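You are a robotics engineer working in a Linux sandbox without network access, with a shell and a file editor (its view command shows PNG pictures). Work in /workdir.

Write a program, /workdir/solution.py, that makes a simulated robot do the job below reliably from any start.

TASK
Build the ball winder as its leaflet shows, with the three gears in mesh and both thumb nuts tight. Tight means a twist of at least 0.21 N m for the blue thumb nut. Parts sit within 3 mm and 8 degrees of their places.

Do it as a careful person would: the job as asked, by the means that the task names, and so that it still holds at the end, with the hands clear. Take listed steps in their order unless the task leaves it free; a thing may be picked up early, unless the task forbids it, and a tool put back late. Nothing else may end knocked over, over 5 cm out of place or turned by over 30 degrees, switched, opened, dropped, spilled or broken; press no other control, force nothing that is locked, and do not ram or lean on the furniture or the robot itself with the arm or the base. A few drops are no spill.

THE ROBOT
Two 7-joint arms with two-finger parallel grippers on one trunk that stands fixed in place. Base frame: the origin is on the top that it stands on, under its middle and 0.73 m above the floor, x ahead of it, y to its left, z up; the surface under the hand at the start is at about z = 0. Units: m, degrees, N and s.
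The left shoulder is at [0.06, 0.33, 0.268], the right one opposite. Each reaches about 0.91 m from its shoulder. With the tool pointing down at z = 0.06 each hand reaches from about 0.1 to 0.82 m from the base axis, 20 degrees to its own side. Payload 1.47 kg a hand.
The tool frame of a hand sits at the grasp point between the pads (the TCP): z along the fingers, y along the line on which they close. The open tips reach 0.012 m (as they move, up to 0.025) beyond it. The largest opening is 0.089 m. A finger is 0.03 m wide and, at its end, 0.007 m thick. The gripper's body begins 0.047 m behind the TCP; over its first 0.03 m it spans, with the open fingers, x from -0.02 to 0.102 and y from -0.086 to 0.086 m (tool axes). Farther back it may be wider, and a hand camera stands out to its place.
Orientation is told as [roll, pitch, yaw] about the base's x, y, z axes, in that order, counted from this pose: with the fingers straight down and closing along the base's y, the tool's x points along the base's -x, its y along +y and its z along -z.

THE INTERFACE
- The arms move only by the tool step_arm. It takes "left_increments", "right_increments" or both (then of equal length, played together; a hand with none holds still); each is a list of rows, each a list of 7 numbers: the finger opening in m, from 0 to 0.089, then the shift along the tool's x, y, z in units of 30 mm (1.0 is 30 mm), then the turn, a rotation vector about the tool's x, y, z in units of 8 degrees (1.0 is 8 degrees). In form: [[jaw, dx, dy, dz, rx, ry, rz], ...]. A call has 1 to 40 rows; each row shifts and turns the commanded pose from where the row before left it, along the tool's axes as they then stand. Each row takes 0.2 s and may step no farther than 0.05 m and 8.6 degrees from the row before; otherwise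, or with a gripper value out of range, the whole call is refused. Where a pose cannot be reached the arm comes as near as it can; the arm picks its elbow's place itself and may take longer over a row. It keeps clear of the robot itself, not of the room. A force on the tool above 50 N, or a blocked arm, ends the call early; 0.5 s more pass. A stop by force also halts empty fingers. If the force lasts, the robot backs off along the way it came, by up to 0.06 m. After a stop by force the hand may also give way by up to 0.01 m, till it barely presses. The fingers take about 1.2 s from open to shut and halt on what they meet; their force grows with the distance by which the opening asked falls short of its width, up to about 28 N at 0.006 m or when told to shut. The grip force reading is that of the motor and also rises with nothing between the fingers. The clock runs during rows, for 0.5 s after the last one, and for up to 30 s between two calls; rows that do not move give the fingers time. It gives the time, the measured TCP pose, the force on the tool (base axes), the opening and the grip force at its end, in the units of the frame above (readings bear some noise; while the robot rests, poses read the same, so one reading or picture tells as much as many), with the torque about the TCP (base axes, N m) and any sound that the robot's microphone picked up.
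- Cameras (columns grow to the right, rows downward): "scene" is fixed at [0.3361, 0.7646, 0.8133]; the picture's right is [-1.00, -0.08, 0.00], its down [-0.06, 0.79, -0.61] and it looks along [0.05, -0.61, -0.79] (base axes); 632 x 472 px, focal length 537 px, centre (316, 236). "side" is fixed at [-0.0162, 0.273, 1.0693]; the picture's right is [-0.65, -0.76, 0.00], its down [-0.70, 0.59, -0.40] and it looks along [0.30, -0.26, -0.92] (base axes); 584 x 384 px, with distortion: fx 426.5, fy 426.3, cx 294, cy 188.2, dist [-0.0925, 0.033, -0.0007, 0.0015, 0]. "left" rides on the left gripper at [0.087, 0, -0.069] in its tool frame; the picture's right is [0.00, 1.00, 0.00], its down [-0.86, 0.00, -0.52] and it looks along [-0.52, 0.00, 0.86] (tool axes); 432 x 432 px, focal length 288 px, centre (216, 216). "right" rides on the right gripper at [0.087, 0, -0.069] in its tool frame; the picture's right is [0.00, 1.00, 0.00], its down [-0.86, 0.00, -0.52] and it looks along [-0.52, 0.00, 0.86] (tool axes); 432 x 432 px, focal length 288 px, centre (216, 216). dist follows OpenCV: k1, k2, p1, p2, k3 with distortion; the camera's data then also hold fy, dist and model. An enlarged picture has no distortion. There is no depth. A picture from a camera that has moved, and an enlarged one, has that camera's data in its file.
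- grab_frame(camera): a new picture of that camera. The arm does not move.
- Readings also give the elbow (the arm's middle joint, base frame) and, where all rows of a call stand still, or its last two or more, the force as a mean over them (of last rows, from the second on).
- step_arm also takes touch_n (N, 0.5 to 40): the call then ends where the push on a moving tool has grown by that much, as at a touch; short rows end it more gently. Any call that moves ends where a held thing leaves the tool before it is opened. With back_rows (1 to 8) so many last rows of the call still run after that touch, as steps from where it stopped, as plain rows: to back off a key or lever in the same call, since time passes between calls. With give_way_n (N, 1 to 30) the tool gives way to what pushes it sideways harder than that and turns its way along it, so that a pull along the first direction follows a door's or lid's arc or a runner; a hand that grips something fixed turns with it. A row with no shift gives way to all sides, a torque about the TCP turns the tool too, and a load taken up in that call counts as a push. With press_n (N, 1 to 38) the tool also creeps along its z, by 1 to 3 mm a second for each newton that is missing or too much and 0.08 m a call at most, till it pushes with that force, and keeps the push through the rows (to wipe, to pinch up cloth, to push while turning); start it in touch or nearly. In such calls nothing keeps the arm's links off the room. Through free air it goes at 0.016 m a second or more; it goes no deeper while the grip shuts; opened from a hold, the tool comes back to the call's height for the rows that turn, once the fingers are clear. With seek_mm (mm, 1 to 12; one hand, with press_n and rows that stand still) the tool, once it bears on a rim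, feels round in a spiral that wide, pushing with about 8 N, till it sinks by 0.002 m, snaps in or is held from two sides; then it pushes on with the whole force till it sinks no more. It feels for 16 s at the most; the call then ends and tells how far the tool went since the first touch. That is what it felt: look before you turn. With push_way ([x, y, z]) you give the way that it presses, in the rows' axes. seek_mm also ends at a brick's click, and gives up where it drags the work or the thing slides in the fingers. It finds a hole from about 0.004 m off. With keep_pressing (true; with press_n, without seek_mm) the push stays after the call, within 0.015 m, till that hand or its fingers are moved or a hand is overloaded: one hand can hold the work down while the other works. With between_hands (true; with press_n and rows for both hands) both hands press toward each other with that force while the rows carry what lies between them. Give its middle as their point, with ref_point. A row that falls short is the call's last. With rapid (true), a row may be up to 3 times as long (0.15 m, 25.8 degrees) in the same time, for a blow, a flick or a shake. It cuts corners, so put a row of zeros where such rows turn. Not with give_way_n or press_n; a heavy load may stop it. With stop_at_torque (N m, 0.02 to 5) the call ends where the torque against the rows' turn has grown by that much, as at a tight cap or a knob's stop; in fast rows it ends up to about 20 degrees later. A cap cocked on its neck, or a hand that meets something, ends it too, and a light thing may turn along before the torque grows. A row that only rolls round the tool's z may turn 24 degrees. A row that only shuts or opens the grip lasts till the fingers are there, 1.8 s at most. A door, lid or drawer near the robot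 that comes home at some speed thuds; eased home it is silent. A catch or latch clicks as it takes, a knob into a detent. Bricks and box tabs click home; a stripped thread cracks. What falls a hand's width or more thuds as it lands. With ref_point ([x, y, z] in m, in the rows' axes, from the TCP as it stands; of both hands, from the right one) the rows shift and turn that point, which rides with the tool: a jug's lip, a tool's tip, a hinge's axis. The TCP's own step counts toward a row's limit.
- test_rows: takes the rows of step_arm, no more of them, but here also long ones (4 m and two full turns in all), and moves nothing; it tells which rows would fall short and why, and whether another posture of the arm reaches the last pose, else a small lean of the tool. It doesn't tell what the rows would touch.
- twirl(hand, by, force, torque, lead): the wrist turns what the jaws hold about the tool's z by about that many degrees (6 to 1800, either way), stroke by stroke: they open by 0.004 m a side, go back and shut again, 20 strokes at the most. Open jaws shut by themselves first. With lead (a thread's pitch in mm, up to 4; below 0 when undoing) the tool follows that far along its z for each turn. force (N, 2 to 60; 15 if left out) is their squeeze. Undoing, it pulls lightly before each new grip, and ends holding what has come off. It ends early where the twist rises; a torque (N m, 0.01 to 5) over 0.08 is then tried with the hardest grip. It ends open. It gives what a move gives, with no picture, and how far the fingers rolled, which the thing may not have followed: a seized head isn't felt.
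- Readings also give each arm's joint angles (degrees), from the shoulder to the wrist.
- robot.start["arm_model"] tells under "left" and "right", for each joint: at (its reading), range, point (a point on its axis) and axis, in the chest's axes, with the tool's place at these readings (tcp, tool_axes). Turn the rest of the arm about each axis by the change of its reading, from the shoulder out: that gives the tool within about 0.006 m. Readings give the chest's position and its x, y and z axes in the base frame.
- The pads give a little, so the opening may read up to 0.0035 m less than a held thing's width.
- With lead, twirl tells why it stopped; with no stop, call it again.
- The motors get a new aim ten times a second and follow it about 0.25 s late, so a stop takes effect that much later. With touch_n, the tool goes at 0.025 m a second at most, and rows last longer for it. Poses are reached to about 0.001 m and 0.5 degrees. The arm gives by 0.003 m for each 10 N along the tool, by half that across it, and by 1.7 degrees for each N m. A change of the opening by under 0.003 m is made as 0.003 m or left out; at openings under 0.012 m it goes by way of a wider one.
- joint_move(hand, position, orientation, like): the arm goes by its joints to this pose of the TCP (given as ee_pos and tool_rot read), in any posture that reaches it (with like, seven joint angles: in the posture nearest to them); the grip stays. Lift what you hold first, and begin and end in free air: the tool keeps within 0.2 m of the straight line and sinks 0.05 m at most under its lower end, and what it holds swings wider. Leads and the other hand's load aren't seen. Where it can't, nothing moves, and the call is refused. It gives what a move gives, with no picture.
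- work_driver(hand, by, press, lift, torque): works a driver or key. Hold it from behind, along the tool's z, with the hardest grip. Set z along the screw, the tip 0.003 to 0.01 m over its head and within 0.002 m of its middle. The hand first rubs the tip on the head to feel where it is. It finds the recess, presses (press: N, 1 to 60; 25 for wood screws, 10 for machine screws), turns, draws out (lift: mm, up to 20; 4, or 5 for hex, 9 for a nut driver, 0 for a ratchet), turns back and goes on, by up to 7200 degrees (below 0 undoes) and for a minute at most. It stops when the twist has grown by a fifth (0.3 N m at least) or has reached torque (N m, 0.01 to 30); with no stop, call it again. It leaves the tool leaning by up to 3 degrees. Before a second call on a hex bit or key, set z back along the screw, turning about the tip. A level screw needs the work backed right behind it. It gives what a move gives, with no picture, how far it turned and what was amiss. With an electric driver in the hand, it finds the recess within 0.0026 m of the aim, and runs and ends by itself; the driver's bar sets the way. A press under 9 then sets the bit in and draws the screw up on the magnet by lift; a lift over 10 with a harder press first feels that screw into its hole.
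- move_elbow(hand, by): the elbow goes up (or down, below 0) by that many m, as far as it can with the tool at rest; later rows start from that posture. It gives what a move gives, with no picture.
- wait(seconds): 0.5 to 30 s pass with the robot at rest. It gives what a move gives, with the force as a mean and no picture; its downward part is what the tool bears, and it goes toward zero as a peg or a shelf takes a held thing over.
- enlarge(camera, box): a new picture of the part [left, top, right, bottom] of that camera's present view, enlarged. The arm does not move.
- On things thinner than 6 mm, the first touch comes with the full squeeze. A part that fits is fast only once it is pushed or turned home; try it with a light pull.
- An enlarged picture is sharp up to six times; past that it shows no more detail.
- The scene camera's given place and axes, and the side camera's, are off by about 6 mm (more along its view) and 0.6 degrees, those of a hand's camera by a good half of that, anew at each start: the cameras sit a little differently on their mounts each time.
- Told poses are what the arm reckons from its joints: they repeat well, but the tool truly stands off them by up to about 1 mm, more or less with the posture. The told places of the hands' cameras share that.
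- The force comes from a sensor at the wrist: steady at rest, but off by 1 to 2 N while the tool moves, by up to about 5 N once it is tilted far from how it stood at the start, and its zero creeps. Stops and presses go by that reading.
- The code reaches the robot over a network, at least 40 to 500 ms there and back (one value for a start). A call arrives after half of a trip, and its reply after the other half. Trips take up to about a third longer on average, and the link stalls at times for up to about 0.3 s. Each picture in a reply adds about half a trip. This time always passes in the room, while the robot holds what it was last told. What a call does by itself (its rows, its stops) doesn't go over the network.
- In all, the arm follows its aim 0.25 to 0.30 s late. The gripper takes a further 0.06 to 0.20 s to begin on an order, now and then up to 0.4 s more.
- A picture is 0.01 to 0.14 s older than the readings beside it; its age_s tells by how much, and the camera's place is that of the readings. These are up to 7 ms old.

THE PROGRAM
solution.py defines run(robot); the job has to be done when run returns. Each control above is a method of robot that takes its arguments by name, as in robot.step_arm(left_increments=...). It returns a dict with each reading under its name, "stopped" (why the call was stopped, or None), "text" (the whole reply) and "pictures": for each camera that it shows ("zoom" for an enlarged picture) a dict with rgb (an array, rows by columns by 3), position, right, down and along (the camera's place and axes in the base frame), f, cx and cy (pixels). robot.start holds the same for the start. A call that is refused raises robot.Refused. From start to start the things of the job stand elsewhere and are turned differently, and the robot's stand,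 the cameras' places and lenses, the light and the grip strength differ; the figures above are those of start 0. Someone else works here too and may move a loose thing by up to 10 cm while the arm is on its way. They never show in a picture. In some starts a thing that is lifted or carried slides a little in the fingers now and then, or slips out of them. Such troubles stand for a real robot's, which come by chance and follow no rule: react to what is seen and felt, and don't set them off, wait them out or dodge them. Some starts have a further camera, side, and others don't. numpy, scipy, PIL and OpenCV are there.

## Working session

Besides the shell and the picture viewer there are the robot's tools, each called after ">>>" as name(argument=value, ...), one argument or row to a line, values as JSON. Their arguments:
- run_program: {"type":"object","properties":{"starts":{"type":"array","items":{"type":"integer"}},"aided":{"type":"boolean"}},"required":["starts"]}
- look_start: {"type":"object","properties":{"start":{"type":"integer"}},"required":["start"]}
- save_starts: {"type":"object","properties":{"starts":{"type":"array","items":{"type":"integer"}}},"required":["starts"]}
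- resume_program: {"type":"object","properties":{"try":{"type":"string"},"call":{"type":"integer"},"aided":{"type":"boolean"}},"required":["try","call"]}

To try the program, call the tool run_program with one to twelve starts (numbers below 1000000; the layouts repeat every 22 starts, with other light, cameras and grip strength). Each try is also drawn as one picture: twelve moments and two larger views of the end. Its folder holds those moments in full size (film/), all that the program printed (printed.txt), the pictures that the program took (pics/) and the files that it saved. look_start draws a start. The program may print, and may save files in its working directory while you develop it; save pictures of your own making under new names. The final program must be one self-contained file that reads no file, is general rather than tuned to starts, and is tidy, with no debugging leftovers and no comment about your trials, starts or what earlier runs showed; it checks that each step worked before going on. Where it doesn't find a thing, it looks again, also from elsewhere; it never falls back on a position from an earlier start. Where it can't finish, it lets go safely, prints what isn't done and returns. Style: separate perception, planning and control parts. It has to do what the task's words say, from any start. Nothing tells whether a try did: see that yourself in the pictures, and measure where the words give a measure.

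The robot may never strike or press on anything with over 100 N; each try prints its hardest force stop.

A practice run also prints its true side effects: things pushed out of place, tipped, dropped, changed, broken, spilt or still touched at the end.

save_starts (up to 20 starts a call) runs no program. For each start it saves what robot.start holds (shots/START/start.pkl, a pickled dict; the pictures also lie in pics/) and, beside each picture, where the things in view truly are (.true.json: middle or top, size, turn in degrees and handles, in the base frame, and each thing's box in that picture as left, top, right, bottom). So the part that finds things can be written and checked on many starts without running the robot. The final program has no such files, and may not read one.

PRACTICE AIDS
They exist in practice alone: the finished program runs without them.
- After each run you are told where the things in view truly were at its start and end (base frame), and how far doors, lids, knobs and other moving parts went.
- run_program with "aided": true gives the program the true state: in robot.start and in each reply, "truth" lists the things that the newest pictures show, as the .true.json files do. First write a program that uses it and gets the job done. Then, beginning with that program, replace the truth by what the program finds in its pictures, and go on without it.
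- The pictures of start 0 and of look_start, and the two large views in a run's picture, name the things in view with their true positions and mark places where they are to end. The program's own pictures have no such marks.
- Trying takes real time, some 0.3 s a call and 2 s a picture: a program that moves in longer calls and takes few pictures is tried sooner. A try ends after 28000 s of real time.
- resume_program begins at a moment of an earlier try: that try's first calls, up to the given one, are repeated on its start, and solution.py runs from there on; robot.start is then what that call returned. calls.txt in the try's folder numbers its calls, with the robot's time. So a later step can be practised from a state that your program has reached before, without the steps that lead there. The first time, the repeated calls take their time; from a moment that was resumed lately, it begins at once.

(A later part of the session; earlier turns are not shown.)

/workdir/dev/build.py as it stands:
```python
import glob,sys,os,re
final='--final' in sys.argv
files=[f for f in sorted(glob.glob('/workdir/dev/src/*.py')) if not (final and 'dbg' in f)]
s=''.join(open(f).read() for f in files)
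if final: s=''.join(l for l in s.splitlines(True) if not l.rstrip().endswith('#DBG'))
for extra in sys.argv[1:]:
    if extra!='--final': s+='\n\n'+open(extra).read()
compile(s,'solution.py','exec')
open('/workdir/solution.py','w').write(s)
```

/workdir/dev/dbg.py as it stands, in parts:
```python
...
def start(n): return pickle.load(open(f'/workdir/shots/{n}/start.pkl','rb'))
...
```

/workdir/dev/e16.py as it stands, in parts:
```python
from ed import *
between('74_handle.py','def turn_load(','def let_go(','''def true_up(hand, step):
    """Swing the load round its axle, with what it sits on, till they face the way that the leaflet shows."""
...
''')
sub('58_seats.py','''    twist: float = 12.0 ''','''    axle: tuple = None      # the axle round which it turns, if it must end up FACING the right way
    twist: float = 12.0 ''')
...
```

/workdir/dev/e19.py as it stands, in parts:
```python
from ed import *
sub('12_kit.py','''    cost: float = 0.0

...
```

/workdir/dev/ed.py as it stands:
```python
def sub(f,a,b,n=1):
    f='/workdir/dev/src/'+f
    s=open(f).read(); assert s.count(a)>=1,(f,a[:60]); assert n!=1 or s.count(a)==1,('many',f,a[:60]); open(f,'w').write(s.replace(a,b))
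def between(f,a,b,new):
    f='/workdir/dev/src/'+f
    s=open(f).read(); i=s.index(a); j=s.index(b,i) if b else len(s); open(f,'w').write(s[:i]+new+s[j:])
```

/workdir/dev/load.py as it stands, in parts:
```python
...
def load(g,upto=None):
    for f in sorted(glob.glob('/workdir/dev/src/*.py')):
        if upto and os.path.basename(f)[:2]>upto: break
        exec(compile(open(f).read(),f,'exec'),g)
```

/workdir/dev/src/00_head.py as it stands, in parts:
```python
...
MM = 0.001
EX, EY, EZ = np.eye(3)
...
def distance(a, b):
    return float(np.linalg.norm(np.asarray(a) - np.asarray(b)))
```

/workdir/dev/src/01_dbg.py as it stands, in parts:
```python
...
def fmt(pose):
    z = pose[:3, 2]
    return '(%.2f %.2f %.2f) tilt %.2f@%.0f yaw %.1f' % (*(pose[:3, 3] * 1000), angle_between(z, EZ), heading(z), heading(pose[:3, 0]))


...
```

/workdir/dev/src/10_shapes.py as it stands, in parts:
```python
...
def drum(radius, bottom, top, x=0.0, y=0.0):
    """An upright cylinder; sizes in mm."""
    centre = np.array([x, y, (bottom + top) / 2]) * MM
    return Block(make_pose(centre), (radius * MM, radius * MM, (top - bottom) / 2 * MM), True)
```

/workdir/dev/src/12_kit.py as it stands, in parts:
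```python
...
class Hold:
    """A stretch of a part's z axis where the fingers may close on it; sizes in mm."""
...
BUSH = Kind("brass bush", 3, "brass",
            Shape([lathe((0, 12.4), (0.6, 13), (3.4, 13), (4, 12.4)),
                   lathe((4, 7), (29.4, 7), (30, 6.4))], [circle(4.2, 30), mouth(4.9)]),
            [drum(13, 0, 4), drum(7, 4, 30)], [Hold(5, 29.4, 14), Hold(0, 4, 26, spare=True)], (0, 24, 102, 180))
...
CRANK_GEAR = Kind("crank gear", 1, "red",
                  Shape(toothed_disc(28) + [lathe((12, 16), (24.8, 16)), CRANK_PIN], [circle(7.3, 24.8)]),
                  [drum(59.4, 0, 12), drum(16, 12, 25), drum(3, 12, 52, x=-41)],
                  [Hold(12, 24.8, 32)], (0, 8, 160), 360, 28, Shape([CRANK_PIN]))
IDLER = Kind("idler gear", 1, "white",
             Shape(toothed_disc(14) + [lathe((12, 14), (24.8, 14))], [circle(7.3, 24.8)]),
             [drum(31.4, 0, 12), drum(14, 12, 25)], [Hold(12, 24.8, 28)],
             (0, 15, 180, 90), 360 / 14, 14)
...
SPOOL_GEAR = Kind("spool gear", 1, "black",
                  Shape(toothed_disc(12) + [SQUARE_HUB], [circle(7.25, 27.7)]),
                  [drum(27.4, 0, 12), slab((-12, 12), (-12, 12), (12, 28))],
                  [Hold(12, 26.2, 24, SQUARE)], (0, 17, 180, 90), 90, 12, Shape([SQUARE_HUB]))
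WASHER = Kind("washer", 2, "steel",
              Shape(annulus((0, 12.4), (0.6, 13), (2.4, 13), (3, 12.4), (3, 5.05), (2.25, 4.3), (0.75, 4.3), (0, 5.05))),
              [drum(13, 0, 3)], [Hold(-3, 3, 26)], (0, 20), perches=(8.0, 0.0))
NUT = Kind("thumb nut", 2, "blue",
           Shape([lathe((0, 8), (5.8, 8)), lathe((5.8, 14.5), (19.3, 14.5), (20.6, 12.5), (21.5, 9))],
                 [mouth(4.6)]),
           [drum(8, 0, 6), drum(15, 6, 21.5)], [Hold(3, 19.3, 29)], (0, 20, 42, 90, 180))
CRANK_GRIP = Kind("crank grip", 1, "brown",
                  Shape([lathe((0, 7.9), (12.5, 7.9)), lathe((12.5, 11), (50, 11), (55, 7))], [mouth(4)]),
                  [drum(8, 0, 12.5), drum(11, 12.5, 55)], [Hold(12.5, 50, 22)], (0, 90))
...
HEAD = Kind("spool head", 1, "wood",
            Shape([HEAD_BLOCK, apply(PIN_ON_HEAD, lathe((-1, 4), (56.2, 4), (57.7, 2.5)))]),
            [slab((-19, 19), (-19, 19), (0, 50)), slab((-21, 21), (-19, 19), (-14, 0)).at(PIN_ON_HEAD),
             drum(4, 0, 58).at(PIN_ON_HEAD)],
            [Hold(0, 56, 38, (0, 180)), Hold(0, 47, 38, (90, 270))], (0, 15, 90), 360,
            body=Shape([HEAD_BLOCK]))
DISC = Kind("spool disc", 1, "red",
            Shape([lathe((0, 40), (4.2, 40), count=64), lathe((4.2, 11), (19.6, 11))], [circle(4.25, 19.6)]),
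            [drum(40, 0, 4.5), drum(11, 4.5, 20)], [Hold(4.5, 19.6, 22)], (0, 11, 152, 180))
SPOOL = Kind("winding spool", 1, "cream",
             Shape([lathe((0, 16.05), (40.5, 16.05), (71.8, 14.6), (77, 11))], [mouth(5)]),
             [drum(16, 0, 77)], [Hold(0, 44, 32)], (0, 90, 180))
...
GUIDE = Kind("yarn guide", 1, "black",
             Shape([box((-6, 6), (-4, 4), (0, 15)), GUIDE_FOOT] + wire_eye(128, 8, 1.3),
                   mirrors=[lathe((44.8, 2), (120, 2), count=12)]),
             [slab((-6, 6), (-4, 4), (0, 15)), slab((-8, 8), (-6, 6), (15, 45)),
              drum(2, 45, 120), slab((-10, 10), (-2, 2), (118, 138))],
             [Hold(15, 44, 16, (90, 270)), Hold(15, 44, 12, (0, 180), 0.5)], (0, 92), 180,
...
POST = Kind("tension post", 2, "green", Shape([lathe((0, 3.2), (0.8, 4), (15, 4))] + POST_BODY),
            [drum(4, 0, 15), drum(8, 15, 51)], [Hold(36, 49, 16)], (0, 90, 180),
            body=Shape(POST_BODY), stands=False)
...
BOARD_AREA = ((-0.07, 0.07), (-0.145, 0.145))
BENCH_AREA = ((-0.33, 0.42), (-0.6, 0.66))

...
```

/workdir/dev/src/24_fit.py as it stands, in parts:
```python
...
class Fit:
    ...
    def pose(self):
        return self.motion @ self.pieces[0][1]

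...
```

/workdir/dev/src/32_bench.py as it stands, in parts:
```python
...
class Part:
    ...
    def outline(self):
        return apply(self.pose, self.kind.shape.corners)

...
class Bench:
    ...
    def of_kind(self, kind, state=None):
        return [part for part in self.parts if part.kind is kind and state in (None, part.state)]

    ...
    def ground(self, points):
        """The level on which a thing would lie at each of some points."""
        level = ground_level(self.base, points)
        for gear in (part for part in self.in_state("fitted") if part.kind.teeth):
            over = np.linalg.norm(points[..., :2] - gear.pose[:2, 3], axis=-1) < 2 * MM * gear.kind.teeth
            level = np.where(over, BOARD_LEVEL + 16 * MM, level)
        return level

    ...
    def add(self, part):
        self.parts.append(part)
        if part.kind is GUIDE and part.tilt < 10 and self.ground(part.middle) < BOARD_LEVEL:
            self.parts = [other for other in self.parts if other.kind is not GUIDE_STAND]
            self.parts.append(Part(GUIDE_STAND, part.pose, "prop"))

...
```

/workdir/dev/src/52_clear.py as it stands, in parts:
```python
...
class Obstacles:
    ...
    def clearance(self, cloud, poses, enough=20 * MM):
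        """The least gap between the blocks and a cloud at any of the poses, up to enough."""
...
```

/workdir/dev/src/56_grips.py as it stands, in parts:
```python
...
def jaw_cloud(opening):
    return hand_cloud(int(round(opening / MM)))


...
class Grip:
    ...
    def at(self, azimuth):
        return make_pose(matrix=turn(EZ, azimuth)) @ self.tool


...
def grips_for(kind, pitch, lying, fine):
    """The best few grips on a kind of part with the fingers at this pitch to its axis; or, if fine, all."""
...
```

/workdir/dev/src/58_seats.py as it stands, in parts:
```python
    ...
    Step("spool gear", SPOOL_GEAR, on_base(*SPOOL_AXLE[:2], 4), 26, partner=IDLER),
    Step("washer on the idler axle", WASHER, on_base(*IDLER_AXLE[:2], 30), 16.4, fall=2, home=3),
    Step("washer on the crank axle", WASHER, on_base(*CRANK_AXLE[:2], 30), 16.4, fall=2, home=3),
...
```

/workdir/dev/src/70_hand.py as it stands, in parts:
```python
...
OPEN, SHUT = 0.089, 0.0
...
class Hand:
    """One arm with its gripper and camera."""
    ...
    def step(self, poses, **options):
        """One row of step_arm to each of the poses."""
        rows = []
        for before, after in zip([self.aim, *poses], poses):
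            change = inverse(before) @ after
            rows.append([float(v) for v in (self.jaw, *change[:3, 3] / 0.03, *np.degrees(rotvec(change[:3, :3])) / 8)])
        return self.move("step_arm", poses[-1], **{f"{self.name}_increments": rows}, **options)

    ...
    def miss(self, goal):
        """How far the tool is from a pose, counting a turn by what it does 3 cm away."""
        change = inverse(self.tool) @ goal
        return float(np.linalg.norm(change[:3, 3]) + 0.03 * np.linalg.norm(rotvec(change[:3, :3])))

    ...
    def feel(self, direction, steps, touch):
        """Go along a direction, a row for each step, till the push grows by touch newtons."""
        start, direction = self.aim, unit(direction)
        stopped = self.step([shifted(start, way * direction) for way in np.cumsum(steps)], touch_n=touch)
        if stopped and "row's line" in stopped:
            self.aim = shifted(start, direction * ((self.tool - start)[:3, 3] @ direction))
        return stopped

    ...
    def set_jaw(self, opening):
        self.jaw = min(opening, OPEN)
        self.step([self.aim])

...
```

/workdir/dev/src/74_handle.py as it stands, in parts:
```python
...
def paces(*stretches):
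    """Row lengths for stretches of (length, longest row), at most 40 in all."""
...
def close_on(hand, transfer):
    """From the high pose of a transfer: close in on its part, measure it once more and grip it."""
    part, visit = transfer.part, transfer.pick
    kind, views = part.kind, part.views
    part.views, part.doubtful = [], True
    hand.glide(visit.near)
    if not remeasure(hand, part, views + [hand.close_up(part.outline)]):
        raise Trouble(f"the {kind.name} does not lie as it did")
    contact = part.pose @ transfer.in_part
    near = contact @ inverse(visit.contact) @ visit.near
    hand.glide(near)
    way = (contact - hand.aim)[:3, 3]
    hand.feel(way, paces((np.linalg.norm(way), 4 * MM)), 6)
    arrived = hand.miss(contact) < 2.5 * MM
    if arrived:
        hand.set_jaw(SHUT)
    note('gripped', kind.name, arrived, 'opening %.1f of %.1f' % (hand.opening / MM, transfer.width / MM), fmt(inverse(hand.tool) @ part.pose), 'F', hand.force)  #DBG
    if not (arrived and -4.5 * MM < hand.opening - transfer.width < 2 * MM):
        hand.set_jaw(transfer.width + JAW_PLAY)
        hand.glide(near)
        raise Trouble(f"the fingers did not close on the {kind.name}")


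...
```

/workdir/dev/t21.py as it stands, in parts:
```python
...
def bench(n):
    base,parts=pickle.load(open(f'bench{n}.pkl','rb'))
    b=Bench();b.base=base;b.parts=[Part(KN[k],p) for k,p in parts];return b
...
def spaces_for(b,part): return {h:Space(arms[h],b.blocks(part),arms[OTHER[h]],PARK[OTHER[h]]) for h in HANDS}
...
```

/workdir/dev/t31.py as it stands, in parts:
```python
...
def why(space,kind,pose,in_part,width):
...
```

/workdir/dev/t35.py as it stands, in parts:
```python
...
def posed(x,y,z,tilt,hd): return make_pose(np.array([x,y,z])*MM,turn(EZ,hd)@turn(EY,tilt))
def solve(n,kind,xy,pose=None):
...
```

```bash
cd /workdir/dev; cat src/01_dbg.py; sed -n '1005,1075p' /dev/null; grep -n -A40 "===== yarn guide" ../runs/030_start15/notes.txt | cut -c1-200; grep -n -A32 "===== crank grip" ../runs/030_start7/notes.txt | cut -c1-200
```

```text
LOG = []
CALLS = [0]
VERBOSE = [0]
SHOTS = []


def fmt(pose):
    z = pose[:3, 2]
    return '(%.2f %.2f %.2f) tilt %.2f@%.0f yaw %.1f' % (*(pose[:3, 3] * 1000), angle_between(z, EZ), heading(z), heading(pose[:3, 0]))


def mm(v):
    return '[' + ' '.join('%.2f' % (x * 1000) for x in np.ravel(v)) + ']'


def note(*words):
    with open('notes.txt', 'a') as f:
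        print('#%d' % CALLS[0], *words, file=f)


def trace(control, arguments, reply):
    CALLS[0] += 1
    import pickle
    with open('replies.pkl', 'ab') as f:
        pickle.dump((control, arguments, dict(reply, text=reply['text'][-600:], pictures={k: dict(p, rgb=cv2.imencode('.png', p['rgb'])[1]) for k, p in reply.get('pictures', {}).items()})), f)
    if control in ('grab_frame', 'enlarge') or 'left_ee_pos' not in reply:
        return
    h = arguments.get('hand') or ('left' if 'left_increments' in arguments else 'right' if 'right_increments' in arguments else VERBOSE[0] or 'left')
    VERBOSE[0] = h
    with open('trace.txt', 'a') as f:
        opts = {k: v for k, v in arguments.items() if 'increments' not in k and k not in ('like', 'position', 'orientation', 'hand')}
        print('#%d' % CALLS[0], '%.1f' % reply['t'], control, h, len(arguments.get(h + '_increments', [])), opts, mm(reply[h + '_ee_pos']), reply[h + '_tool_rot'], 'F', reply[h + '_contact_force'],
              'M', reply[h + '_moment'], 'jaw', reply[h + '_opening'], reply[h + '_grip_force'], reply['stopped'], reply.get('sound') or '', file=f)
        if control == 'twirl' or 'seek_mm' in arguments or 'press_n' in arguments or 'heard' in reply['text'] or 'sound' in reply['text']:
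            print('   TEXT', ' | '.join(l for l in reply['text'].split('\n') if not l.startswith(('left_', 'right_', 'chest', 't:'))), file=f)


def show(view, items, label, screens=()):
    im = cv2.resize(view.rgb[..., ::-1], None, fx=1.5, fy=1.5, interpolation=cv2.INTER_CUBIC).copy()
    for shape, pose in items:
        e = expected_edges(view, shape, pose, screens_before(view, shape, pose, screens))
        for p, o in zip(e.pixels, e.outline):
            cv2.circle(im, tuple((((p + 0.5) * 1.5 - 0.5) * 16).round().astype(int).tolist()), 12, (255, 0, 255) if o else (255, 80, 0), -1, cv2.LINE_AA, 4)
    cv2.putText(im, '#%d %s' % (CALLS[0], label), (3, 18), 0, 0.6, (0, 255, 255), 1)
    cv2.imwrite('o%04d_%s.jpg' % (CALLS[0], label.split()[0]), im)


def keep_optics(rig):
    import pickle
    pickle.dump({n: (h.optics.mount_error, h.optics.gains, h.optics.base) for n, h in rig.hands.items()}, open('optics.pkl', 'wb'))
309:#970 ===== yarn guide
310-#970 plan yarn guide right direct cost 5.9 (1.12 0.00 46.00) tilt 150.00@180 yaw 180.0
311-#977 remeasure yarn guide 1 score 0.70 0.70 support 0.83 0.83 (334.43 -338.93 11.57) tilt 0.18@-62 yaw 90.1 -> (335.07 -338.02 11.79) tilt 0.01@-174 yaw 89.5 OK
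312-#980 remeasure yarn guide 2 score 0.65 0.61 support 0.81 0.78 (335.07 -338.02 11.79) tilt 0.01@-174 yaw 89.5 -> (334.76 -338.13 11.45) tilt 0.01@-170 yaw 89.4 OK
313-#983 gripped yarn guide True opening 12.1 of 12.0 (-21.95 -0.18 40.50) tilt 149.90@0 yaw 180.0 F [-1.1  0.   0.4]
314-#986 in hand yarn guide support 0.83 (0.35 0.33 -1.10) tilt 1.03@-171 yaw 0.5
315-#988 REFUSED joint_move it found no way there; nothing moved
316-#999 sight support 0.73 [0.41 -1.35 -0.75] sd [0.09 0.08 0.14]
317-#1000 in hand yarn guide support 0.72 (1.05 -0.11 0.83) tilt 0.51@-176 yaw 0.9
318-#1001 lined up (-0.12 -0.16 18.21) tilt 0.08@39 yaw -0.1 F [-1.  -0.2  0.2]
319-#1002 slid (-0.52 0.24 15.61) tilt 0.08@39 yaw -0.1 dF [-0.1 -0.3  1. ] stopped in row 6 (
320-#1003    pressed (298.60 -86.50 76.10) tilt 148.29@88 yaw 86.9 [-4.3 -0.4  9.6] None
321-#1004    eased (299.00 -86.40 76.30) tilt 148.29@88 yaw 87.0 [-0.9 -0.4  0.5] None
322-#1004 sought (-2.23 0.56 15.61) tilt 0.31@76 yaw -1.2 dF [ 0.1 -0.2  0.3] 
323-#1006 in hand yarn guide support 0.77 (0.16 -0.09 0.06) tilt 0.22@155 yaw 0.0
324-#1006    left (-2.08 0.10 15.67) tilt 0.50@103 yaw -1.1
325-#1015 sight support 0.75 [0.55 -1.11 -0.42] sd [0.09 0.08 0.14]
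326-#1016 in hand yarn guide support 0.75 (3.86 -0.38 2.46) tilt 2.39@173 yaw 0.6
327-#1017 lined up (0.05 0.04 17.91) tilt 0.08@9 yaw 0.0 F [-1.2 -0.3  0. ]
328-#1018 slid (-0.05 0.24 17.71) tilt 0.08@9 yaw 0.0 dF [ 0.  -0.2  0.7] stopped in row 4 (
329-#1019    pressed (298.60 -85.00 61.50) tilt 145.20@88 yaw 88.2 [-1.  -0.4  1. ] stopped in row 5 (right hand): it sank and bears again, or is held from two sides; the commanded pose is now the mea
330-#1020    eased (298.60 -84.90 61.50) tilt 145.20@88 yaw 88.2 [-1.1 -1.4  1.6] None
331-#1020 sought (-1.83 0.05 2.91) tilt 0.58@-0 yaw 0.2 dF [ 0.1 -1.1  1.6] 
332-#1021    pressed (298.80 -84.90 61.40) tilt 144.90@88 yaw 88.4 [-4.6 -2.5 20.3] None
333-#1022    eased (298.90 -85.10 61.50) tilt 144.90@88 yaw 88.4 [-1.3 -0.5  0.8] None
334-#1022 pushed (-1.86 0.42 2.91) tilt 0.88@-6 yaw 0.4 dF [-0.1 -0.2  0.8] 
335-#1024 in hand yarn guide support 0.73 (0.16 0.02 -0.35) tilt 0.15@-25 yaw 0.5
336-#1024    left (-1.80 0.44 2.56) tilt 1.02@-8 yaw 0.9
337-#1033 sight support 0.73 [0.32 -1.13 -0.87] sd [0.09 0.07 0.14]
338-#1034 in hand yarn guide support 0.79 (1.14 -0.10 -0.07) tilt 1.41@175 yaw 0.5
339-#1035 lined up (0.41 -0.31 17.71) tilt 0.21@-90 yaw -0.0 F [-1.2 -0.3  0. ]
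340-#1036 slid (-0.59 0.38 2.81) tilt 0.21@-90 yaw -0.0 dF [0.  0.  0.8] stopped in row 14 
341-#1037    pressed (298.80 -86.40 61.40) tilt 143.40@88 yaw 87.9 [-1.5  0.9  1. ] stopped in row 5 (right hand): it sank and bears again, or is held from two sides; the commanded pose is now the mea
342-#1038    eased (299.10 -86.40 61.40) tilt 143.40@88 yaw 87.8 [-1.3  1.3  1.3] None
343-#1038 sought (-0.46 0.62 2.79) tilt 1.13@8 yaw 1.0 dF [-0.1  1.6  1.3] 
344-#1039    pressed (299.20 -86.20 60.90) tilt 143.10@88 yaw 87.9 [-4.7 -0.7 19.6] None
345-#1040    eased (299.10 -86.30 61.00) tilt 143.10@88 yaw 88.0 [-1.4 -0.2  1.1] None
346-#1040 pushed (-0.79 0.63 2.39) tilt 1.42@6 yaw 1.2 dF [-0.2  0.1  1.1] 
347-#1042 in hand yarn guide support 0.79 (0.86 0.02 0.00) tilt 1.46@180 yaw -0.1
348-#1042    left (0.08 0.66 2.37) tilt 0.14@106 yaw 1.0
349-#1044 TROUBLE the yarn guide does not go on
182:#518 ===== crank grip
183-#518 plan crank grip left direct cost 0.1 (0.00 0.00 39.00) tilt 180.00@0 yaw -165.0
184-#520 POSTURE [  50.    2.  -30.  123.    1.   56. -145.] [  28.    1.   -8.  123.    0.   55. -145.]
185-#524 remeasure crank grip 1 score 0.81 0.81 support 0.84 0.84 (494.22 167.81 9.28) tilt 0.27@-164 yaw -0.0 -> (494.50 167.26 9.43) tilt 0.00@-52 yaw 0.0 OK
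186-#527 remeasure crank grip 2 score 0.83 0.85 support 0.84 0.84 (494.50 167.26 9.43) tilt 0.00@-52 yaw 0.0 -> (494.64 167.50 9.47) tilt 0.00@-83 yaw 0.0 OK
187-#530 gripped crank grip True opening 21.2 of 22.0 (-0.31 0.03 39.13) tilt 179.86@136 yaw -165.1 F [0.3 0.4 0.4]
188-#533 in hand crank grip support 0.82 (0.09 -0.13 -0.54) tilt 0.38@-176 yaw -0.0
189-#542 sight support 0.62 [-0.39 -1.07 0.27] sd [0.10 0.14 0.21]
190-#545 mate crank gear support 0.80 seen 508 (0.04 -0.09 -0.07) tilt 0.14@14 yaw 0.3
191-#548 in hand crank grip support 0.73 (-0.09 0.01 2.03) tilt 0.47@5 yaw -0.0
192-#549 lined up (-0.03 0.21 43.00) tilt 0.10@-131 yaw -0.0 F [0.3 0.7 0.1]
193-#550 slid (-0.22 0.19 37.30) tilt 0.09@166 yaw -0.0 dF [0.  0.  0.2] stopped in row 9 (
194-#551    pressed (352.10 102.40 81.20) tilt 179.64@-37 yaw 86.5 [1.9 2.9 6. ] None
195-#552    eased (351.70 102.40 81.30) tilt 179.72@-48 yaw 86.5 [0.  0.1 1. ] None
196-#552 sought (0.27 -2.36 -1.51) tilt 0.32@-112 yaw -2.8 dF [-0.3 -0.6  0.9] 
197-#554 in hand crank grip support 0.71 (0.41 0.13 0.22) tilt 1.52@-164 yaw -0.0
198-#554    left (0.60 -1.96 -1.29) tilt 1.73@-158 yaw -2.8
199-#554 off by -0.1
200-#559 seated crank grip 1 score 0.42 support 0.38 (2.23 -1.74 0.03) tilt 0.06@134 yaw 0.0
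201-#563 seated crank grip 2 score 0.24 support 0.17 (1.20 -0.92 0.75) tilt 0.74@-68 yaw 0.0
202-#567 seated crank grip 3 score 0.41 support 0.40 (1.94 -1.73 0.23) tilt 0.26@131 yaw 0.0
203-#567 TROUBLE the crank grip does not sit right
204-#574 on seat crank grip score 0.42 support 0.70 (1.66 -2.50 0.82) tilt 0.11@-22 yaw 0.0
205-#587 study crank grip 3 score 0.58 support 0.77 (352.01 101.10 45.68) tilt 0.13@-101 yaw -90.1 -> (351.98 101.04 45.40) tilt 0.10@-124 yaw -0.0
206-#587 TROUBLE there is no way to take the crank grip
207-#589 plan crank grip right direct cost 0.0 (0.00 0.00 39.00) tilt 180.00@0 yaw 90.0
208-#597 remeasure crank grip 4 score 0.59 0.63 support 0.77 0.75 (351.98 101.04 45.40) tilt 0.10@-124 yaw -0.0 -> (351.99 100.92 45.14) tilt 0.12@-107 yaw -0.0 OK
209-#600 remeasure crank grip 5 score 0.60 0.62 support 0.77 0.77 (351.99 100.92 45.14) tilt 0.12@-107 yaw -0.0 -> (352.11 100.78 45.07) tilt 0.10@-138 yaw -0.0 OK
210-#603 gripped crank grip True opening 21.2 of 22.0 (0.38 -0.15 38.83) tilt 179.93@158 yaw 90.0 F [-0.1  1.2  0.2]
211-#606 in hand crank grip support 0.73 (0.27 -0.01 -0.74) tilt 0.19@100 yaw 0.0
212-#611 sight support 0.46 [-0.09 -0.70 -0.12] sd [0.14 0.17 0.25]
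213-#614 mate crank gear support 0.75 seen 521 (0.47 -0.12 -0.19) tilt 0.15@-21 yaw 3.8
214-#617 in hand crank grip support 0.69 (0.01 0.07 0.03) tilt 0.02@-134 yaw -0.0
```

```bash
cd /workdir/dev; cp -r src src_e19; cat > e20.py <<'EOF'
from ed import *
sub('12_kit.py','''              [drum(13, 0, 3)], [Hold(-3, 3, 26)], (0, 20), perches=(8.0, 0.0))''',
'''              [drum(13, 0, 3)], [Hold(-5, 3, 26), Hold(-0.5, 5.5, 26, cost=3)], (0, 20), perches=(8.0, 0.0))''')
sub('12_kit.py','BENCH_AREA = ((-0.33, 0.42), (-0.6, 0.66))','BENCH_AREA = ((-0.33, 0.42), (-0.585, 0.66))')
sub('58_seats.py','fall=2, home=3','fall=4, home=3',2)
sub('74_handle.py','''    way = (contact - hand.aim)[:3, 3]
    hand.feel(way, paces((np.linalg.norm(way), 4 * MM)), 6)
    arrived = hand.miss(contact) < 2.5 * MM
''','''    way = (contact - hand.aim)[:3, 3]
    if part.outline[:, 2].max() < hand.bench.ground(part.middle) + 6 * MM:
        hand.feel(way, paces((np.linalg.norm(way) - 2 * MM, 4 * MM), (6 * MM, 0.5 * MM)), 3)    # down to the ground
    else:
        hand.feel(way, paces((np.linalg.norm(way), 4 * MM)), 6)
    arrived = hand.miss(contact) < 3 * MM
''')
EOF
python3 e20.py
cat > x_drop.py <<'EOF'
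# dev only: lets go of parts in mid air, to practise finding and taking them again
_take, _hop = take, Hand.hop
DROPS = dict(rng=None, done=set(), armed=None)
ODDS = {WASHER: 0.75, GUIDE: 0.7, POST: 0.4, CRANK_GRIP: 0.4, SPOOL_GEAR: 0.3, NUT: 0.2, HEAD: 0.25, DISC: 0.25, SPOOL: 0.25, CRANK_GEAR: 0.15, IDLER: 0.0, BUSH: 0.0}
_note = note
TITLE = [None]
def note(*w):
    if w and w[0] == '=====': TITLE[0] = w[1]
    _note(*w)
def _drop(hand):
    DROPS['armed'] = None
    note('INJECT drop', hand.load.part.kind.name, fmt(hand.held))
    hand.jaw = hand.load.width + 12 * MM
    hand.step([hand.aim])
    hand.set_jaw(SHUT)
def take(hand, transfer):
    DROPS['armed'] = None
    if DROPS['rng'] is None:
        DROPS['rng'] = np.random.default_rng(int(abs(sum(hand.rig.robot.start['left_joint angles'])) * 10) + 1)
    _take(hand, transfer)
    rng = DROPS['rng']
    if TITLE[0] not in DROPS['done']:
        DROPS['done'].add(TITLE[0])
        if rng.random() < ODDS[transfer.part.kind]:
            if rng.random() < 0.55:
                _drop(hand)
            DROPS['armed'] = hand
def _hop2(self, joints, tool=None):
    r = _hop(self, joints, tool)
    if DROPS['armed'] is self and self.load and self.jaw == SHUT:
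        _drop(self)
    return r
Hand.hop = _hop2
EOF
cat > t61.py <<'EOF'
from t35 import *
solve(113,WASHER,(224,-30))
solve(113,WASHER,(224,-30),(200,-100,9.3,0,0))
solve(113,WASHER,(224,-30),(140,-100,0,0,0))
solve(113,WASHER,(224,-30),(320,20,29.2,0,0))
EOF
python3 build.py; python3 -u t61.py; cat t31.py | head -30
```

```text
== 113 washer (174.24 19.40 17.47) tilt 0.03@-14 yaw 0.00
   direct right cost 1.7 pitch 0 lean 0 5.0 1s
== 113 washer (200.00 -100.00 9.30) tilt 0.00@0 yaw 0.00
   direct left cost 7.0 pitch 0 lean 0 5.0 1s
== 113 washer (140.00 -100.00 0.00) tilt 0.00@0 yaw 0.00
   staged NONE  10s
== 113 washer (320.00 20.00 29.20) tilt 0.00@0 yaw 0.00
   staged NONE  9s
from t21 import *
from collections import Counter
def why(space,kind,pose,in_part,width):
    tool=pose@in_part;lean=angle_between(tool[:3,2],-EZ)
    if lean>=MOST_LEAN: return None
    ob=space.obstacles
    for op in (width-MM,width+JAW_PLAY):
        d=ob.distances(apply(tool,jaw_cloud(op).fine));
        if d.min()<0.9*MM: return 'hit%d'%d.min(0).argmin()
    if not len(space.postures(tool,step=5)[0]): return 'posture'
    s=Site(space,kind,[pose],30*MM*EZ,True)
    contact=tool;empty,loaded=jaw_cloud(width+JAW_PLAY),loaded_cloud(kind,inverse(in_part),width)
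    withdrawn,lifted=withdrawal(kind,pose,contact,width),shifted(contact,s.lift)
    ew=[contact,withdrawn,aloft(space,withdrawn,empty)];lw=[contact,lifted,aloft(space,lifted,loaded)]
    own=Obstacles([b.at(pose) for b in kind.blocks])
    for i,(th,cl,way) in enumerate(((ob,empty,ew),(own,empty,ew),(ob,jaw_cloud(width),lw[:2]),(ob,loaded,lw[1:]))):
        if th.clearance(cl,between(way),2*MM)<0.8*MM: return 'way%d'%i
    return 'OK' if s._visit(pose,in_part,width) else 'follow'
def case(n,kind,xy):
    b=bench(n);part=min(b.of_kind(kind),key=lambda p:distance(p.pose[:2,3]*1000,xy))
    for st in STEPS:
        if st.kind is kind: break
        p=[q for q in b.of_kind(st.kind,'loose')][0];p.pose=st.seat(b).poses[0];p.state='fitted'
    sp=spaces_for(b,part);print('==',n,kind.name,fmt(part.pose))
    for pitch in range(-165,181,15):
        if abs(abs(pitch)-part.tilt)<66:
            print(pitch,len(grips_for(kind,pitch,part.tilt>60,False)),{h:dict(Counter(w for g in grips_for(kind,pitch,part.tilt>60,False) for a in g.azimuths for w in [why(sp[h],kind,part.pose,g.at(a),g.width)] if w)) for h in HANDS})
    return b,part,sp
if __name__=='__main__':
  for c in ((120,BUSH,(428,385)),(109,BUSH,(167,0)),(109,NUT,(152,-357)),(113,NUT,(132,26))): case(*c)
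```

```bash
cd /workdir/dev; cat > e21.py <<'EOF'
from ed import *
sub('12_kit.py','Hold(-0.5, 5.5, 26, cost=3)','Hold(1, 7, 26, cost=3)')
between('74_handle.py','''    if part.outline[:, 2].max() < hand.bench.ground''','''    note('gripped\'''','''    hand.feel(way, paces((np.linalg.norm(way), 4 * MM)), 6)
    arrived = hand.miss(contact) < 2.5 * MM
    if arrived:
        if part.outline[:, 2].max() < hand.bench.ground(part.middle) + 6 * MM:
            hand.feel(-EZ, paces((6 * MM, 0.5 * MM)), 3)    # so thin a part is pinched off the very ground
        hand.set_jaw(SHUT)
''')
EOF
python3 e21.py; python3 build.py
cat > t61.py <<'EOF'
from t35 import *
print(fmt(bench(113).base))
solve(113,WASHER,(224,-30),(200,-100,9.3,0,0))
solve(113,WASHER,(224,-30),(100,-100,0,0,0))
solve(113,WASHER,(224,-30),(240,-40,29.2,0,0))
solve(113,WASHER,(224,-30),(335,-120,29.2,0,0))
solve(113,WASHER,(224,-30),(200,-100,13.3,20,0))
solve(113,WASHER,(224,-30),(200,-100,13.3,20,90))
solve(113,WASHER,(224,-30),(200,-100,18.3,40,90))
solve(113,WASHER,(224,-30),(200,-100,21.5,70,90))
EOF
python3 -u t61.py
```

```text
(294.11 -10.51 29.47) tilt 0.06@91 yaw -0.15
== 113 washer (200.00 -100.00 9.30) tilt 0.00@0 yaw 0.00
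   direct left cost 7.0 pitch 0 lean 0 5.0 1s
== 113 washer (100.00 -100.00 0.00) tilt 0.00@0 yaw 0.00
   direct left cost 6.8 pitch 0 lean 0 5.0 1s
== 113 washer (240.00 -40.00 29.20) tilt 0.00@0 yaw 0.00
   direct left cost 5.1 pitch 0 lean 0 5.0 1s
== 113 washer (335.00 -120.00 29.20) tilt 0.00@0 yaw 0.00
   direct left cost 5.1 pitch 0 lean 0 5.0 1s
== 113 washer (200.00 -100.00 13.30) tilt 20.00@0 yaw 0.00
   staged NONE  15s
== 113 washer (200.00 -100.00 13.30) tilt 20.00@90 yaw 90.00
   staged NONE  10s
== 113 washer (200.00 -100.00 18.30) tilt 40.00@90 yaw 90.00
   staged NONE  14s
== 113 washer (200.00 -100.00 21.50) tilt 70.00@90 yaw 90.00
    inf True w 26 (192.86 -87.53 47.09) tilt 160.30@12 yaw 84.89 [  -2.   46.  102.  123.  -61.   88. -154.]
   staged left cost 11.9 pitch 75 lean 20 (354.40 229.01 13.13) tilt 18.00@45 yaw 45.00 20s
   direct right cost 4.9 pitch 0 lean 0 5.0 1s
```

```bash
cd /workdir/dev; cat > e22.py <<'EOF'
from ed import *
sub('12_kit.py','''              [drum(13, 0, 3)], [Hold(-5, 3, 26), Hold(1, 7, 26, cost=3)], (0, 20), perches=(8.0, 0.0))''',
'''              [drum(13, 0, 3)], [Hold(-5, 3, 26), Hold(1, 7, 26, cost=3), Hold(-7, 6, 26, spare=True)],
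              (0, 20), perches=(8.0, 0.0))''')
sub('74_handle.py','hand.bench.ground(part.middle) + 6 * MM','hand.bench.ground(part.middle) + 8.5 * MM')
EOF
python3 e22.py; python3 build.py
cat > t61.py <<'EOF'
from t35 import *
for t in (5,10,15,20,25,30,40,50,60):
  solve(113,WASHER,(224,-30),(200,-100,9.3+12.4*np.sin(np.radians(t)),t,90))
EOF
python3 -u t61.py
```

```text
== 113 washer (200.00 -100.00 10.38) tilt 5.00@90 yaw 90.00
   direct left cost 7.0 pitch 0 lean 5 5.0 1s
== 113 washer (200.00 -100.00 11.45) tilt 10.00@90 yaw 90.00
   staged NONE  15s
== 113 washer (200.00 -100.00 12.51) tilt 15.00@90 yaw 90.00
   staged NONE  16s
== 113 washer (200.00 -100.00 13.54) tilt 20.00@90 yaw 90.00
   staged NONE  15s
== 113 washer (200.00 -100.00 14.54) tilt 25.00@90 yaw 90.00
   staged NONE  16s
== 113 washer (200.00 -100.00 15.50) tilt 30.00@90 yaw 90.00
   staged NONE  19s
== 113 washer (200.00 -100.00 17.27) tilt 40.00@90 yaw 90.00
   staged NONE  22s
== 113 washer (200.00 -100.00 18.80) tilt 50.00@90 yaw 90.00
   staged NONE  23s
== 113 washer (200.00 -100.00 20.04) tilt 60.00@90 yaw 90.00
   staged NONE  26s
```

```bash
cd /workdir/dev; cat > t62.py <<'EOF'
from t35 import *
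b=bench(113);part=min(b.of_kind(WASHER),key=lambda p:distance(p.pose[:2,3]*1000,(224,-30)))
for t in (20,40):
    part.pose=posed(200,-100,9.3+12.4*np.sin(np.radians(t)),t,90)
    sp=spaces_for(b,part)
    for pitch in (-45,-30,-15,0,15,30,45):
        for g in grips_for(WASHER,pitch,False,True):
            gaps=[sp['left'].obstacles.clearance(jaw_cloud(g.width-MM),part.pose@g.at(a)) for a in g.azimuths]
            tool=g.tool
            print(t,pitch,fmt(g.tool),'cost %.1f'%g.cost,'best gap %.1f'%(max(gaps)*1000),dict(Counter(w for a in g.azimuths for w in [why(sp['left'],WASHER,part.pose,g.at(a),g.width)] if w)))
EOF
python3 -u t62.py
```

```text
20 -45 (-6.32 0.00 23.45) tilt 135.00@0 yaw 180.00 cost 2.3 best gap -2.9 {'hit7': 2, 'hit42': 4, 'hit0': 29, 'hit5': 7, 'hit1': 19, 'hit49': 11}
20 -45 (-6.32 0.00 23.45) tilt 135.00@0 yaw 180.00 cost 2.4 best gap -2.9 {'hit7': 2, 'hit42': 4, 'hit0': 29, 'hit5': 7, 'hit1': 19, 'hit49': 11}
20 -45 (-6.32 0.00 23.45) tilt 135.00@0 yaw 180.00 cost 2.6 best gap -2.9 {'hit7': 2, 'hit42': 4, 'hit0': 29, 'hit5': 7, 'hit1': 19, 'hit49': 11}
20 -30 (-0.44 0.00 26.10) tilt 150.00@0 yaw 180.00 cost 2.6 best gap -2.0 {'hit7': 5, 'hit5': 32, 'hit0': 30, 'hit26': 4, 'hit49': 1}
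20 -30 (-1.17 0.00 24.10) tilt 150.00@0 yaw 180.00 cost 1.6 best gap -2.6 {'hit7': 4, 'hit5': 24, 'hit0': 40, 'hit26': 4}
20 -30 (-0.44 0.00 24.10) tilt 150.00@0 yaw 180.00 cost 1.6 best gap -2.4 {'hit7': 3, 'hit5': 25, 'hit0': 40, 'hit26': 4}
20 -30 (-0.44 0.00 28.10) tilt 150.00@0 yaw 180.00 cost 2.4 best gap -0.7 {'hit7': 7, 'hit5': 34, 'hit0': 24, 'hit26': 4, 'hit49': 3}
20 -30 (0.11 0.00 24.10) tilt 150.00@0 yaw 180.00 cost 1.9 best gap -2.3 {'hit7': 2, 'hit5': 26, 'hit0': 40, 'hit26': 4}
20 -15 (-4.38 0.00 22.73) tilt 165.00@0 yaw 180.00 cost 1.3 best gap -2.4 {'hit7': 7, 'hit5': 11, 'hit0': 54}
20 0 (0.00 0.00 21.44) tilt 180.00@0 yaw 180.00 cost 1.3 best gap -4.8 {'hit0': 72}
20 0 (0.00 0.00 27.44) tilt 180.00@0 yaw 180.00 cost 4.8 best gap -0.5 {'hit7': 28, 'hit5': 26, 'hit0': 18}
20 0 (0.00 0.00 19.44) tilt 180.00@0 yaw 180.00 cost 0.5 best gap -6.7 {'hit0': 72}
20 0 (0.00 0.00 23.44) tilt 180.00@0 yaw 180.00 cost 1.1 best gap -3.3 {'hit7': 2, 'hit0': 70}
20 15 (4.38 0.00 22.73) tilt 165.00@180 yaw 180.00 cost 1.3 best gap -2.4 {'hit0': 53, 'hit7': 7, 'hit5': 12}
20 30 (0.44 0.00 26.10) tilt 150.00@180 yaw 180.00 cost 2.6 best gap -2.0 {'hit7': 8, 'hit5': 30, 'hit0': 33, 'hit49': 1}
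20 30 (1.17 0.00 24.10) tilt 150.00@180 yaw 180.00 cost 1.6 best gap -2.4 {'hit7': 5, 'hit5': 14, 'hit0': 53}
20 30 (0.44 0.00 24.10) tilt 150.00@180 yaw 180.00 cost 1.6 best gap -2.4 {'hit7': 5, 'hit5': 17, 'hit0': 50}
20 30 (0.44 0.00 28.10) tilt 150.00@180 yaw 180.00 cost 2.4 best gap -0.8 {'hit5': 32, 'hit7': 10, 'hit49': 3, 'hit0': 27}
20 30 (-0.11 0.00 24.10) tilt 150.00@180 yaw 180.00 cost 1.9 best gap -2.2 {'hit7': 4, 'hit5': 19, 'hit0': 49}
20 45 (6.32 0.00 23.45) tilt 135.00@180 yaw 180.00 cost 2.3 best gap -2.1 {'hit5': 20, 'hit0': 37, 'hit49': 13, 'hit7': 2}
20 45 (6.32 0.00 23.45) tilt 135.00@180 yaw 180.00 cost 2.4 best gap -2.1 {'hit5': 20, 'hit0': 37, 'hit49': 13, 'hit7': 2}
20 45 (6.32 0.00 23.45) tilt 135.00@180 yaw 180.00 cost 2.6 best gap -2.1 {'hit5': 20, 'hit0': 37, 'hit49': 13, 'hit7': 2}
40 -45 (-6.32 0.00 23.45) tilt 135.00@0 yaw 180.00 cost 2.3 best gap -1.6 {'hit7': 2, 'hit5': 19, 'hit0': 11, 'hit49': 11}
40 -45 (-6.32 0.00 23.45) tilt 135.00@0 yaw 180.00 cost 2.4 best gap -1.6 {'hit7': 2, 'hit5': 19, 'hit0': 11, 'hit49': 11}
40 -45 (-6.32 0.00 23.45) tilt 135.00@0 yaw 180.00 cost 2.6 best gap -1.6 {'hit7': 2, 'hit5': 19, 'hit0': 11, 'hit49': 11}
40 -30 (-0.44 0.00 26.10) tilt 150.00@0 yaw 180.00 cost 2.6 best gap -2.1 {'hit7': 6, 'hit0': 27, 'hit5': 19, 'hit1': 5}
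40 -30 (-1.17 0.00 24.10) tilt 150.00@0 yaw 180.00 cost 1.6 best gap -2.6 {'hit7': 4, 'hit0': 33, 'hit5': 15, 'hit1': 5}
40 -30 (-0.44 0.00 24.10) tilt 150.00@0 yaw 180.00 cost 1.6 best gap -2.7 {'hit7': 2, 'hit0': 34, 'hit5': 16, 'hit1': 5}
40 -30 (-0.44 0.00 28.10) tilt 150.00@0 yaw 180.00 cost 2.4 best gap -1.7 {'hit7': 10, 'hit5': 24, 'hit0': 15, 'hit1': 5, 'hit49': 3}
40 -30 (0.11 0.00 24.10) tilt 150.00@0 yaw 180.00 cost 1.9 best gap -2.8 {'hit7': 2, 'hit0': 33, 'hit5': 17, 'hit1': 5}
40 -15 (-4.38 0.00 22.73) tilt 165.00@0 yaw 180.00 cost 1.3 best gap -2.9 {'hit7': 2, 'hit5': 1, 'hit0': 69}
40 0 (0.00 0.00 21.44) tilt 180.00@0 yaw 180.00 cost 1.3 best gap -5.3 {'hit0': 72}
40 0 (0.00 0.00 27.44) tilt 180.00@0 yaw 180.00 cost 4.8 best gap -2.6 {'hit7': 6, 'hit0': 61, 'hit5': 5}
40 0 (0.00 0.00 19.44) tilt 180.00@0 yaw 180.00 cost 0.5 best gap -6.8 {'hit0': 72}
40 0 (0.00 0.00 23.44) tilt 180.00@0 yaw 180.00 cost 1.1 best gap -3.8 {'hit0': 71, 'hit5': 1}
40 15 (4.38 0.00 22.73) tilt 165.00@180 yaw 180.00 cost 1.3 best gap -2.9 {'hit0': 69, 'hit7': 2, 'hit5': 1}
40 30 (0.44 0.00 26.10) tilt 150.00@180 yaw 180.00 cost 2.6 best gap -2.2 {'hit5': 22, 'hit0': 27, 'hit7': 8}
40 30 (1.17 0.00 24.10) tilt 150.00@180 yaw 180.00 cost 1.6 best gap -2.4 {'hit5': 16, 'hit0': 37, 'hit7': 4}
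40 30 (0.44 0.00 24.10) tilt 150.00@180 yaw 180.00 cost 1.6 best gap -2.2 {'hit5': 17, 'hit0': 38, 'hit7': 2}
40 30 (0.44 0.00 28.10) tilt 150.00@180 yaw 180.00 cost 2.4 best gap -1.8 {'hit5': 28, 'hit0': 17, 'hit49': 2, 'hit7': 10}
40 30 (-0.11 0.00 24.10) tilt 150.00@180 yaw 180.00 cost 1.9 best gap -2.2 {'hit5': 19, 'hit0': 36, 'hit7': 2}
40 45 (6.32 0.00 23.45) tilt 135.00@180 yaw 180.00 cost 2.3 best gap -1.6 {'hit49': 11, 'hit0': 9, 'hit5': 21, 'hit7': 2}
40 45 (6.32 0.00 23.45) tilt 135.00@180 yaw 180.00 cost 2.4 best gap -1.6 {'hit49': 11, 'hit0': 9, 'hit5': 21, 'hit7': 2}
40 45 (6.32 0.00 23.45) tilt 135.00@180 yaw 180.00 cost 2.6 best gap -1.6 {'hit49': 11, 'hit0': 9, 'hit5': 21, 'hit7': 2}
```

```bash
cd /workdir/dev; cat > t61.py <<'EOF'
from t35 import *
for t in (10,20,30,45,60):
  solve(113,WASHER,(224,-30),(170,-130,9.3+12.4*np.sin(np.radians(t)),t,90))
EOF
python3 -u t61.py; python3 build.py x_drop.py
```

```text
== 113 washer (170.00 -130.00 11.45) tilt 10.00@90 yaw 90.00
   direct left cost 5.3 pitch 0 lean 10 5.0 1s
== 113 washer (170.00 -130.00 13.54) tilt 20.00@90 yaw 90.00
   direct left cost 5.8 pitch 0 lean 20 5.0 2s
== 113 washer (170.00 -130.00 15.50) tilt 30.00@90 yaw 90.00
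   direct left cost 4.7 pitch 30 lean 7 5.0 1s
== 113 washer (170.00 -130.00 18.07) tilt 45.00@90 yaw 90.00
    inf True w 26 (174.23 -126.74 44.06) tilt 147.43@118 yaw 94.45 [108. -55. -55. 149. 160. -50. 153.]
   staged right cost 17.0 pitch 75 lean 33 (355.05 229.01 13.13) tilt 18.00@135 yaw 135.00 36s
   direct right cost 4.9 pitch 0 lean 0 5.0 1s
== 113 washer (170.00 -130.00 20.04) tilt 60.00@90 yaw 90.00
    inf False w 26 (170.00 -127.43 41.02) tilt 165.00@90 yaw 90.00 [ 97. -35. -30. 149. 165. -48. 168.]
   staged right cost 21.0 pitch 75 lean 15 (354.40 229.01 25.13) tilt 18.00@45 yaw 45.00 10s
   direct right cost 4.9 pitch 0 lean 0 5.0 1s
```

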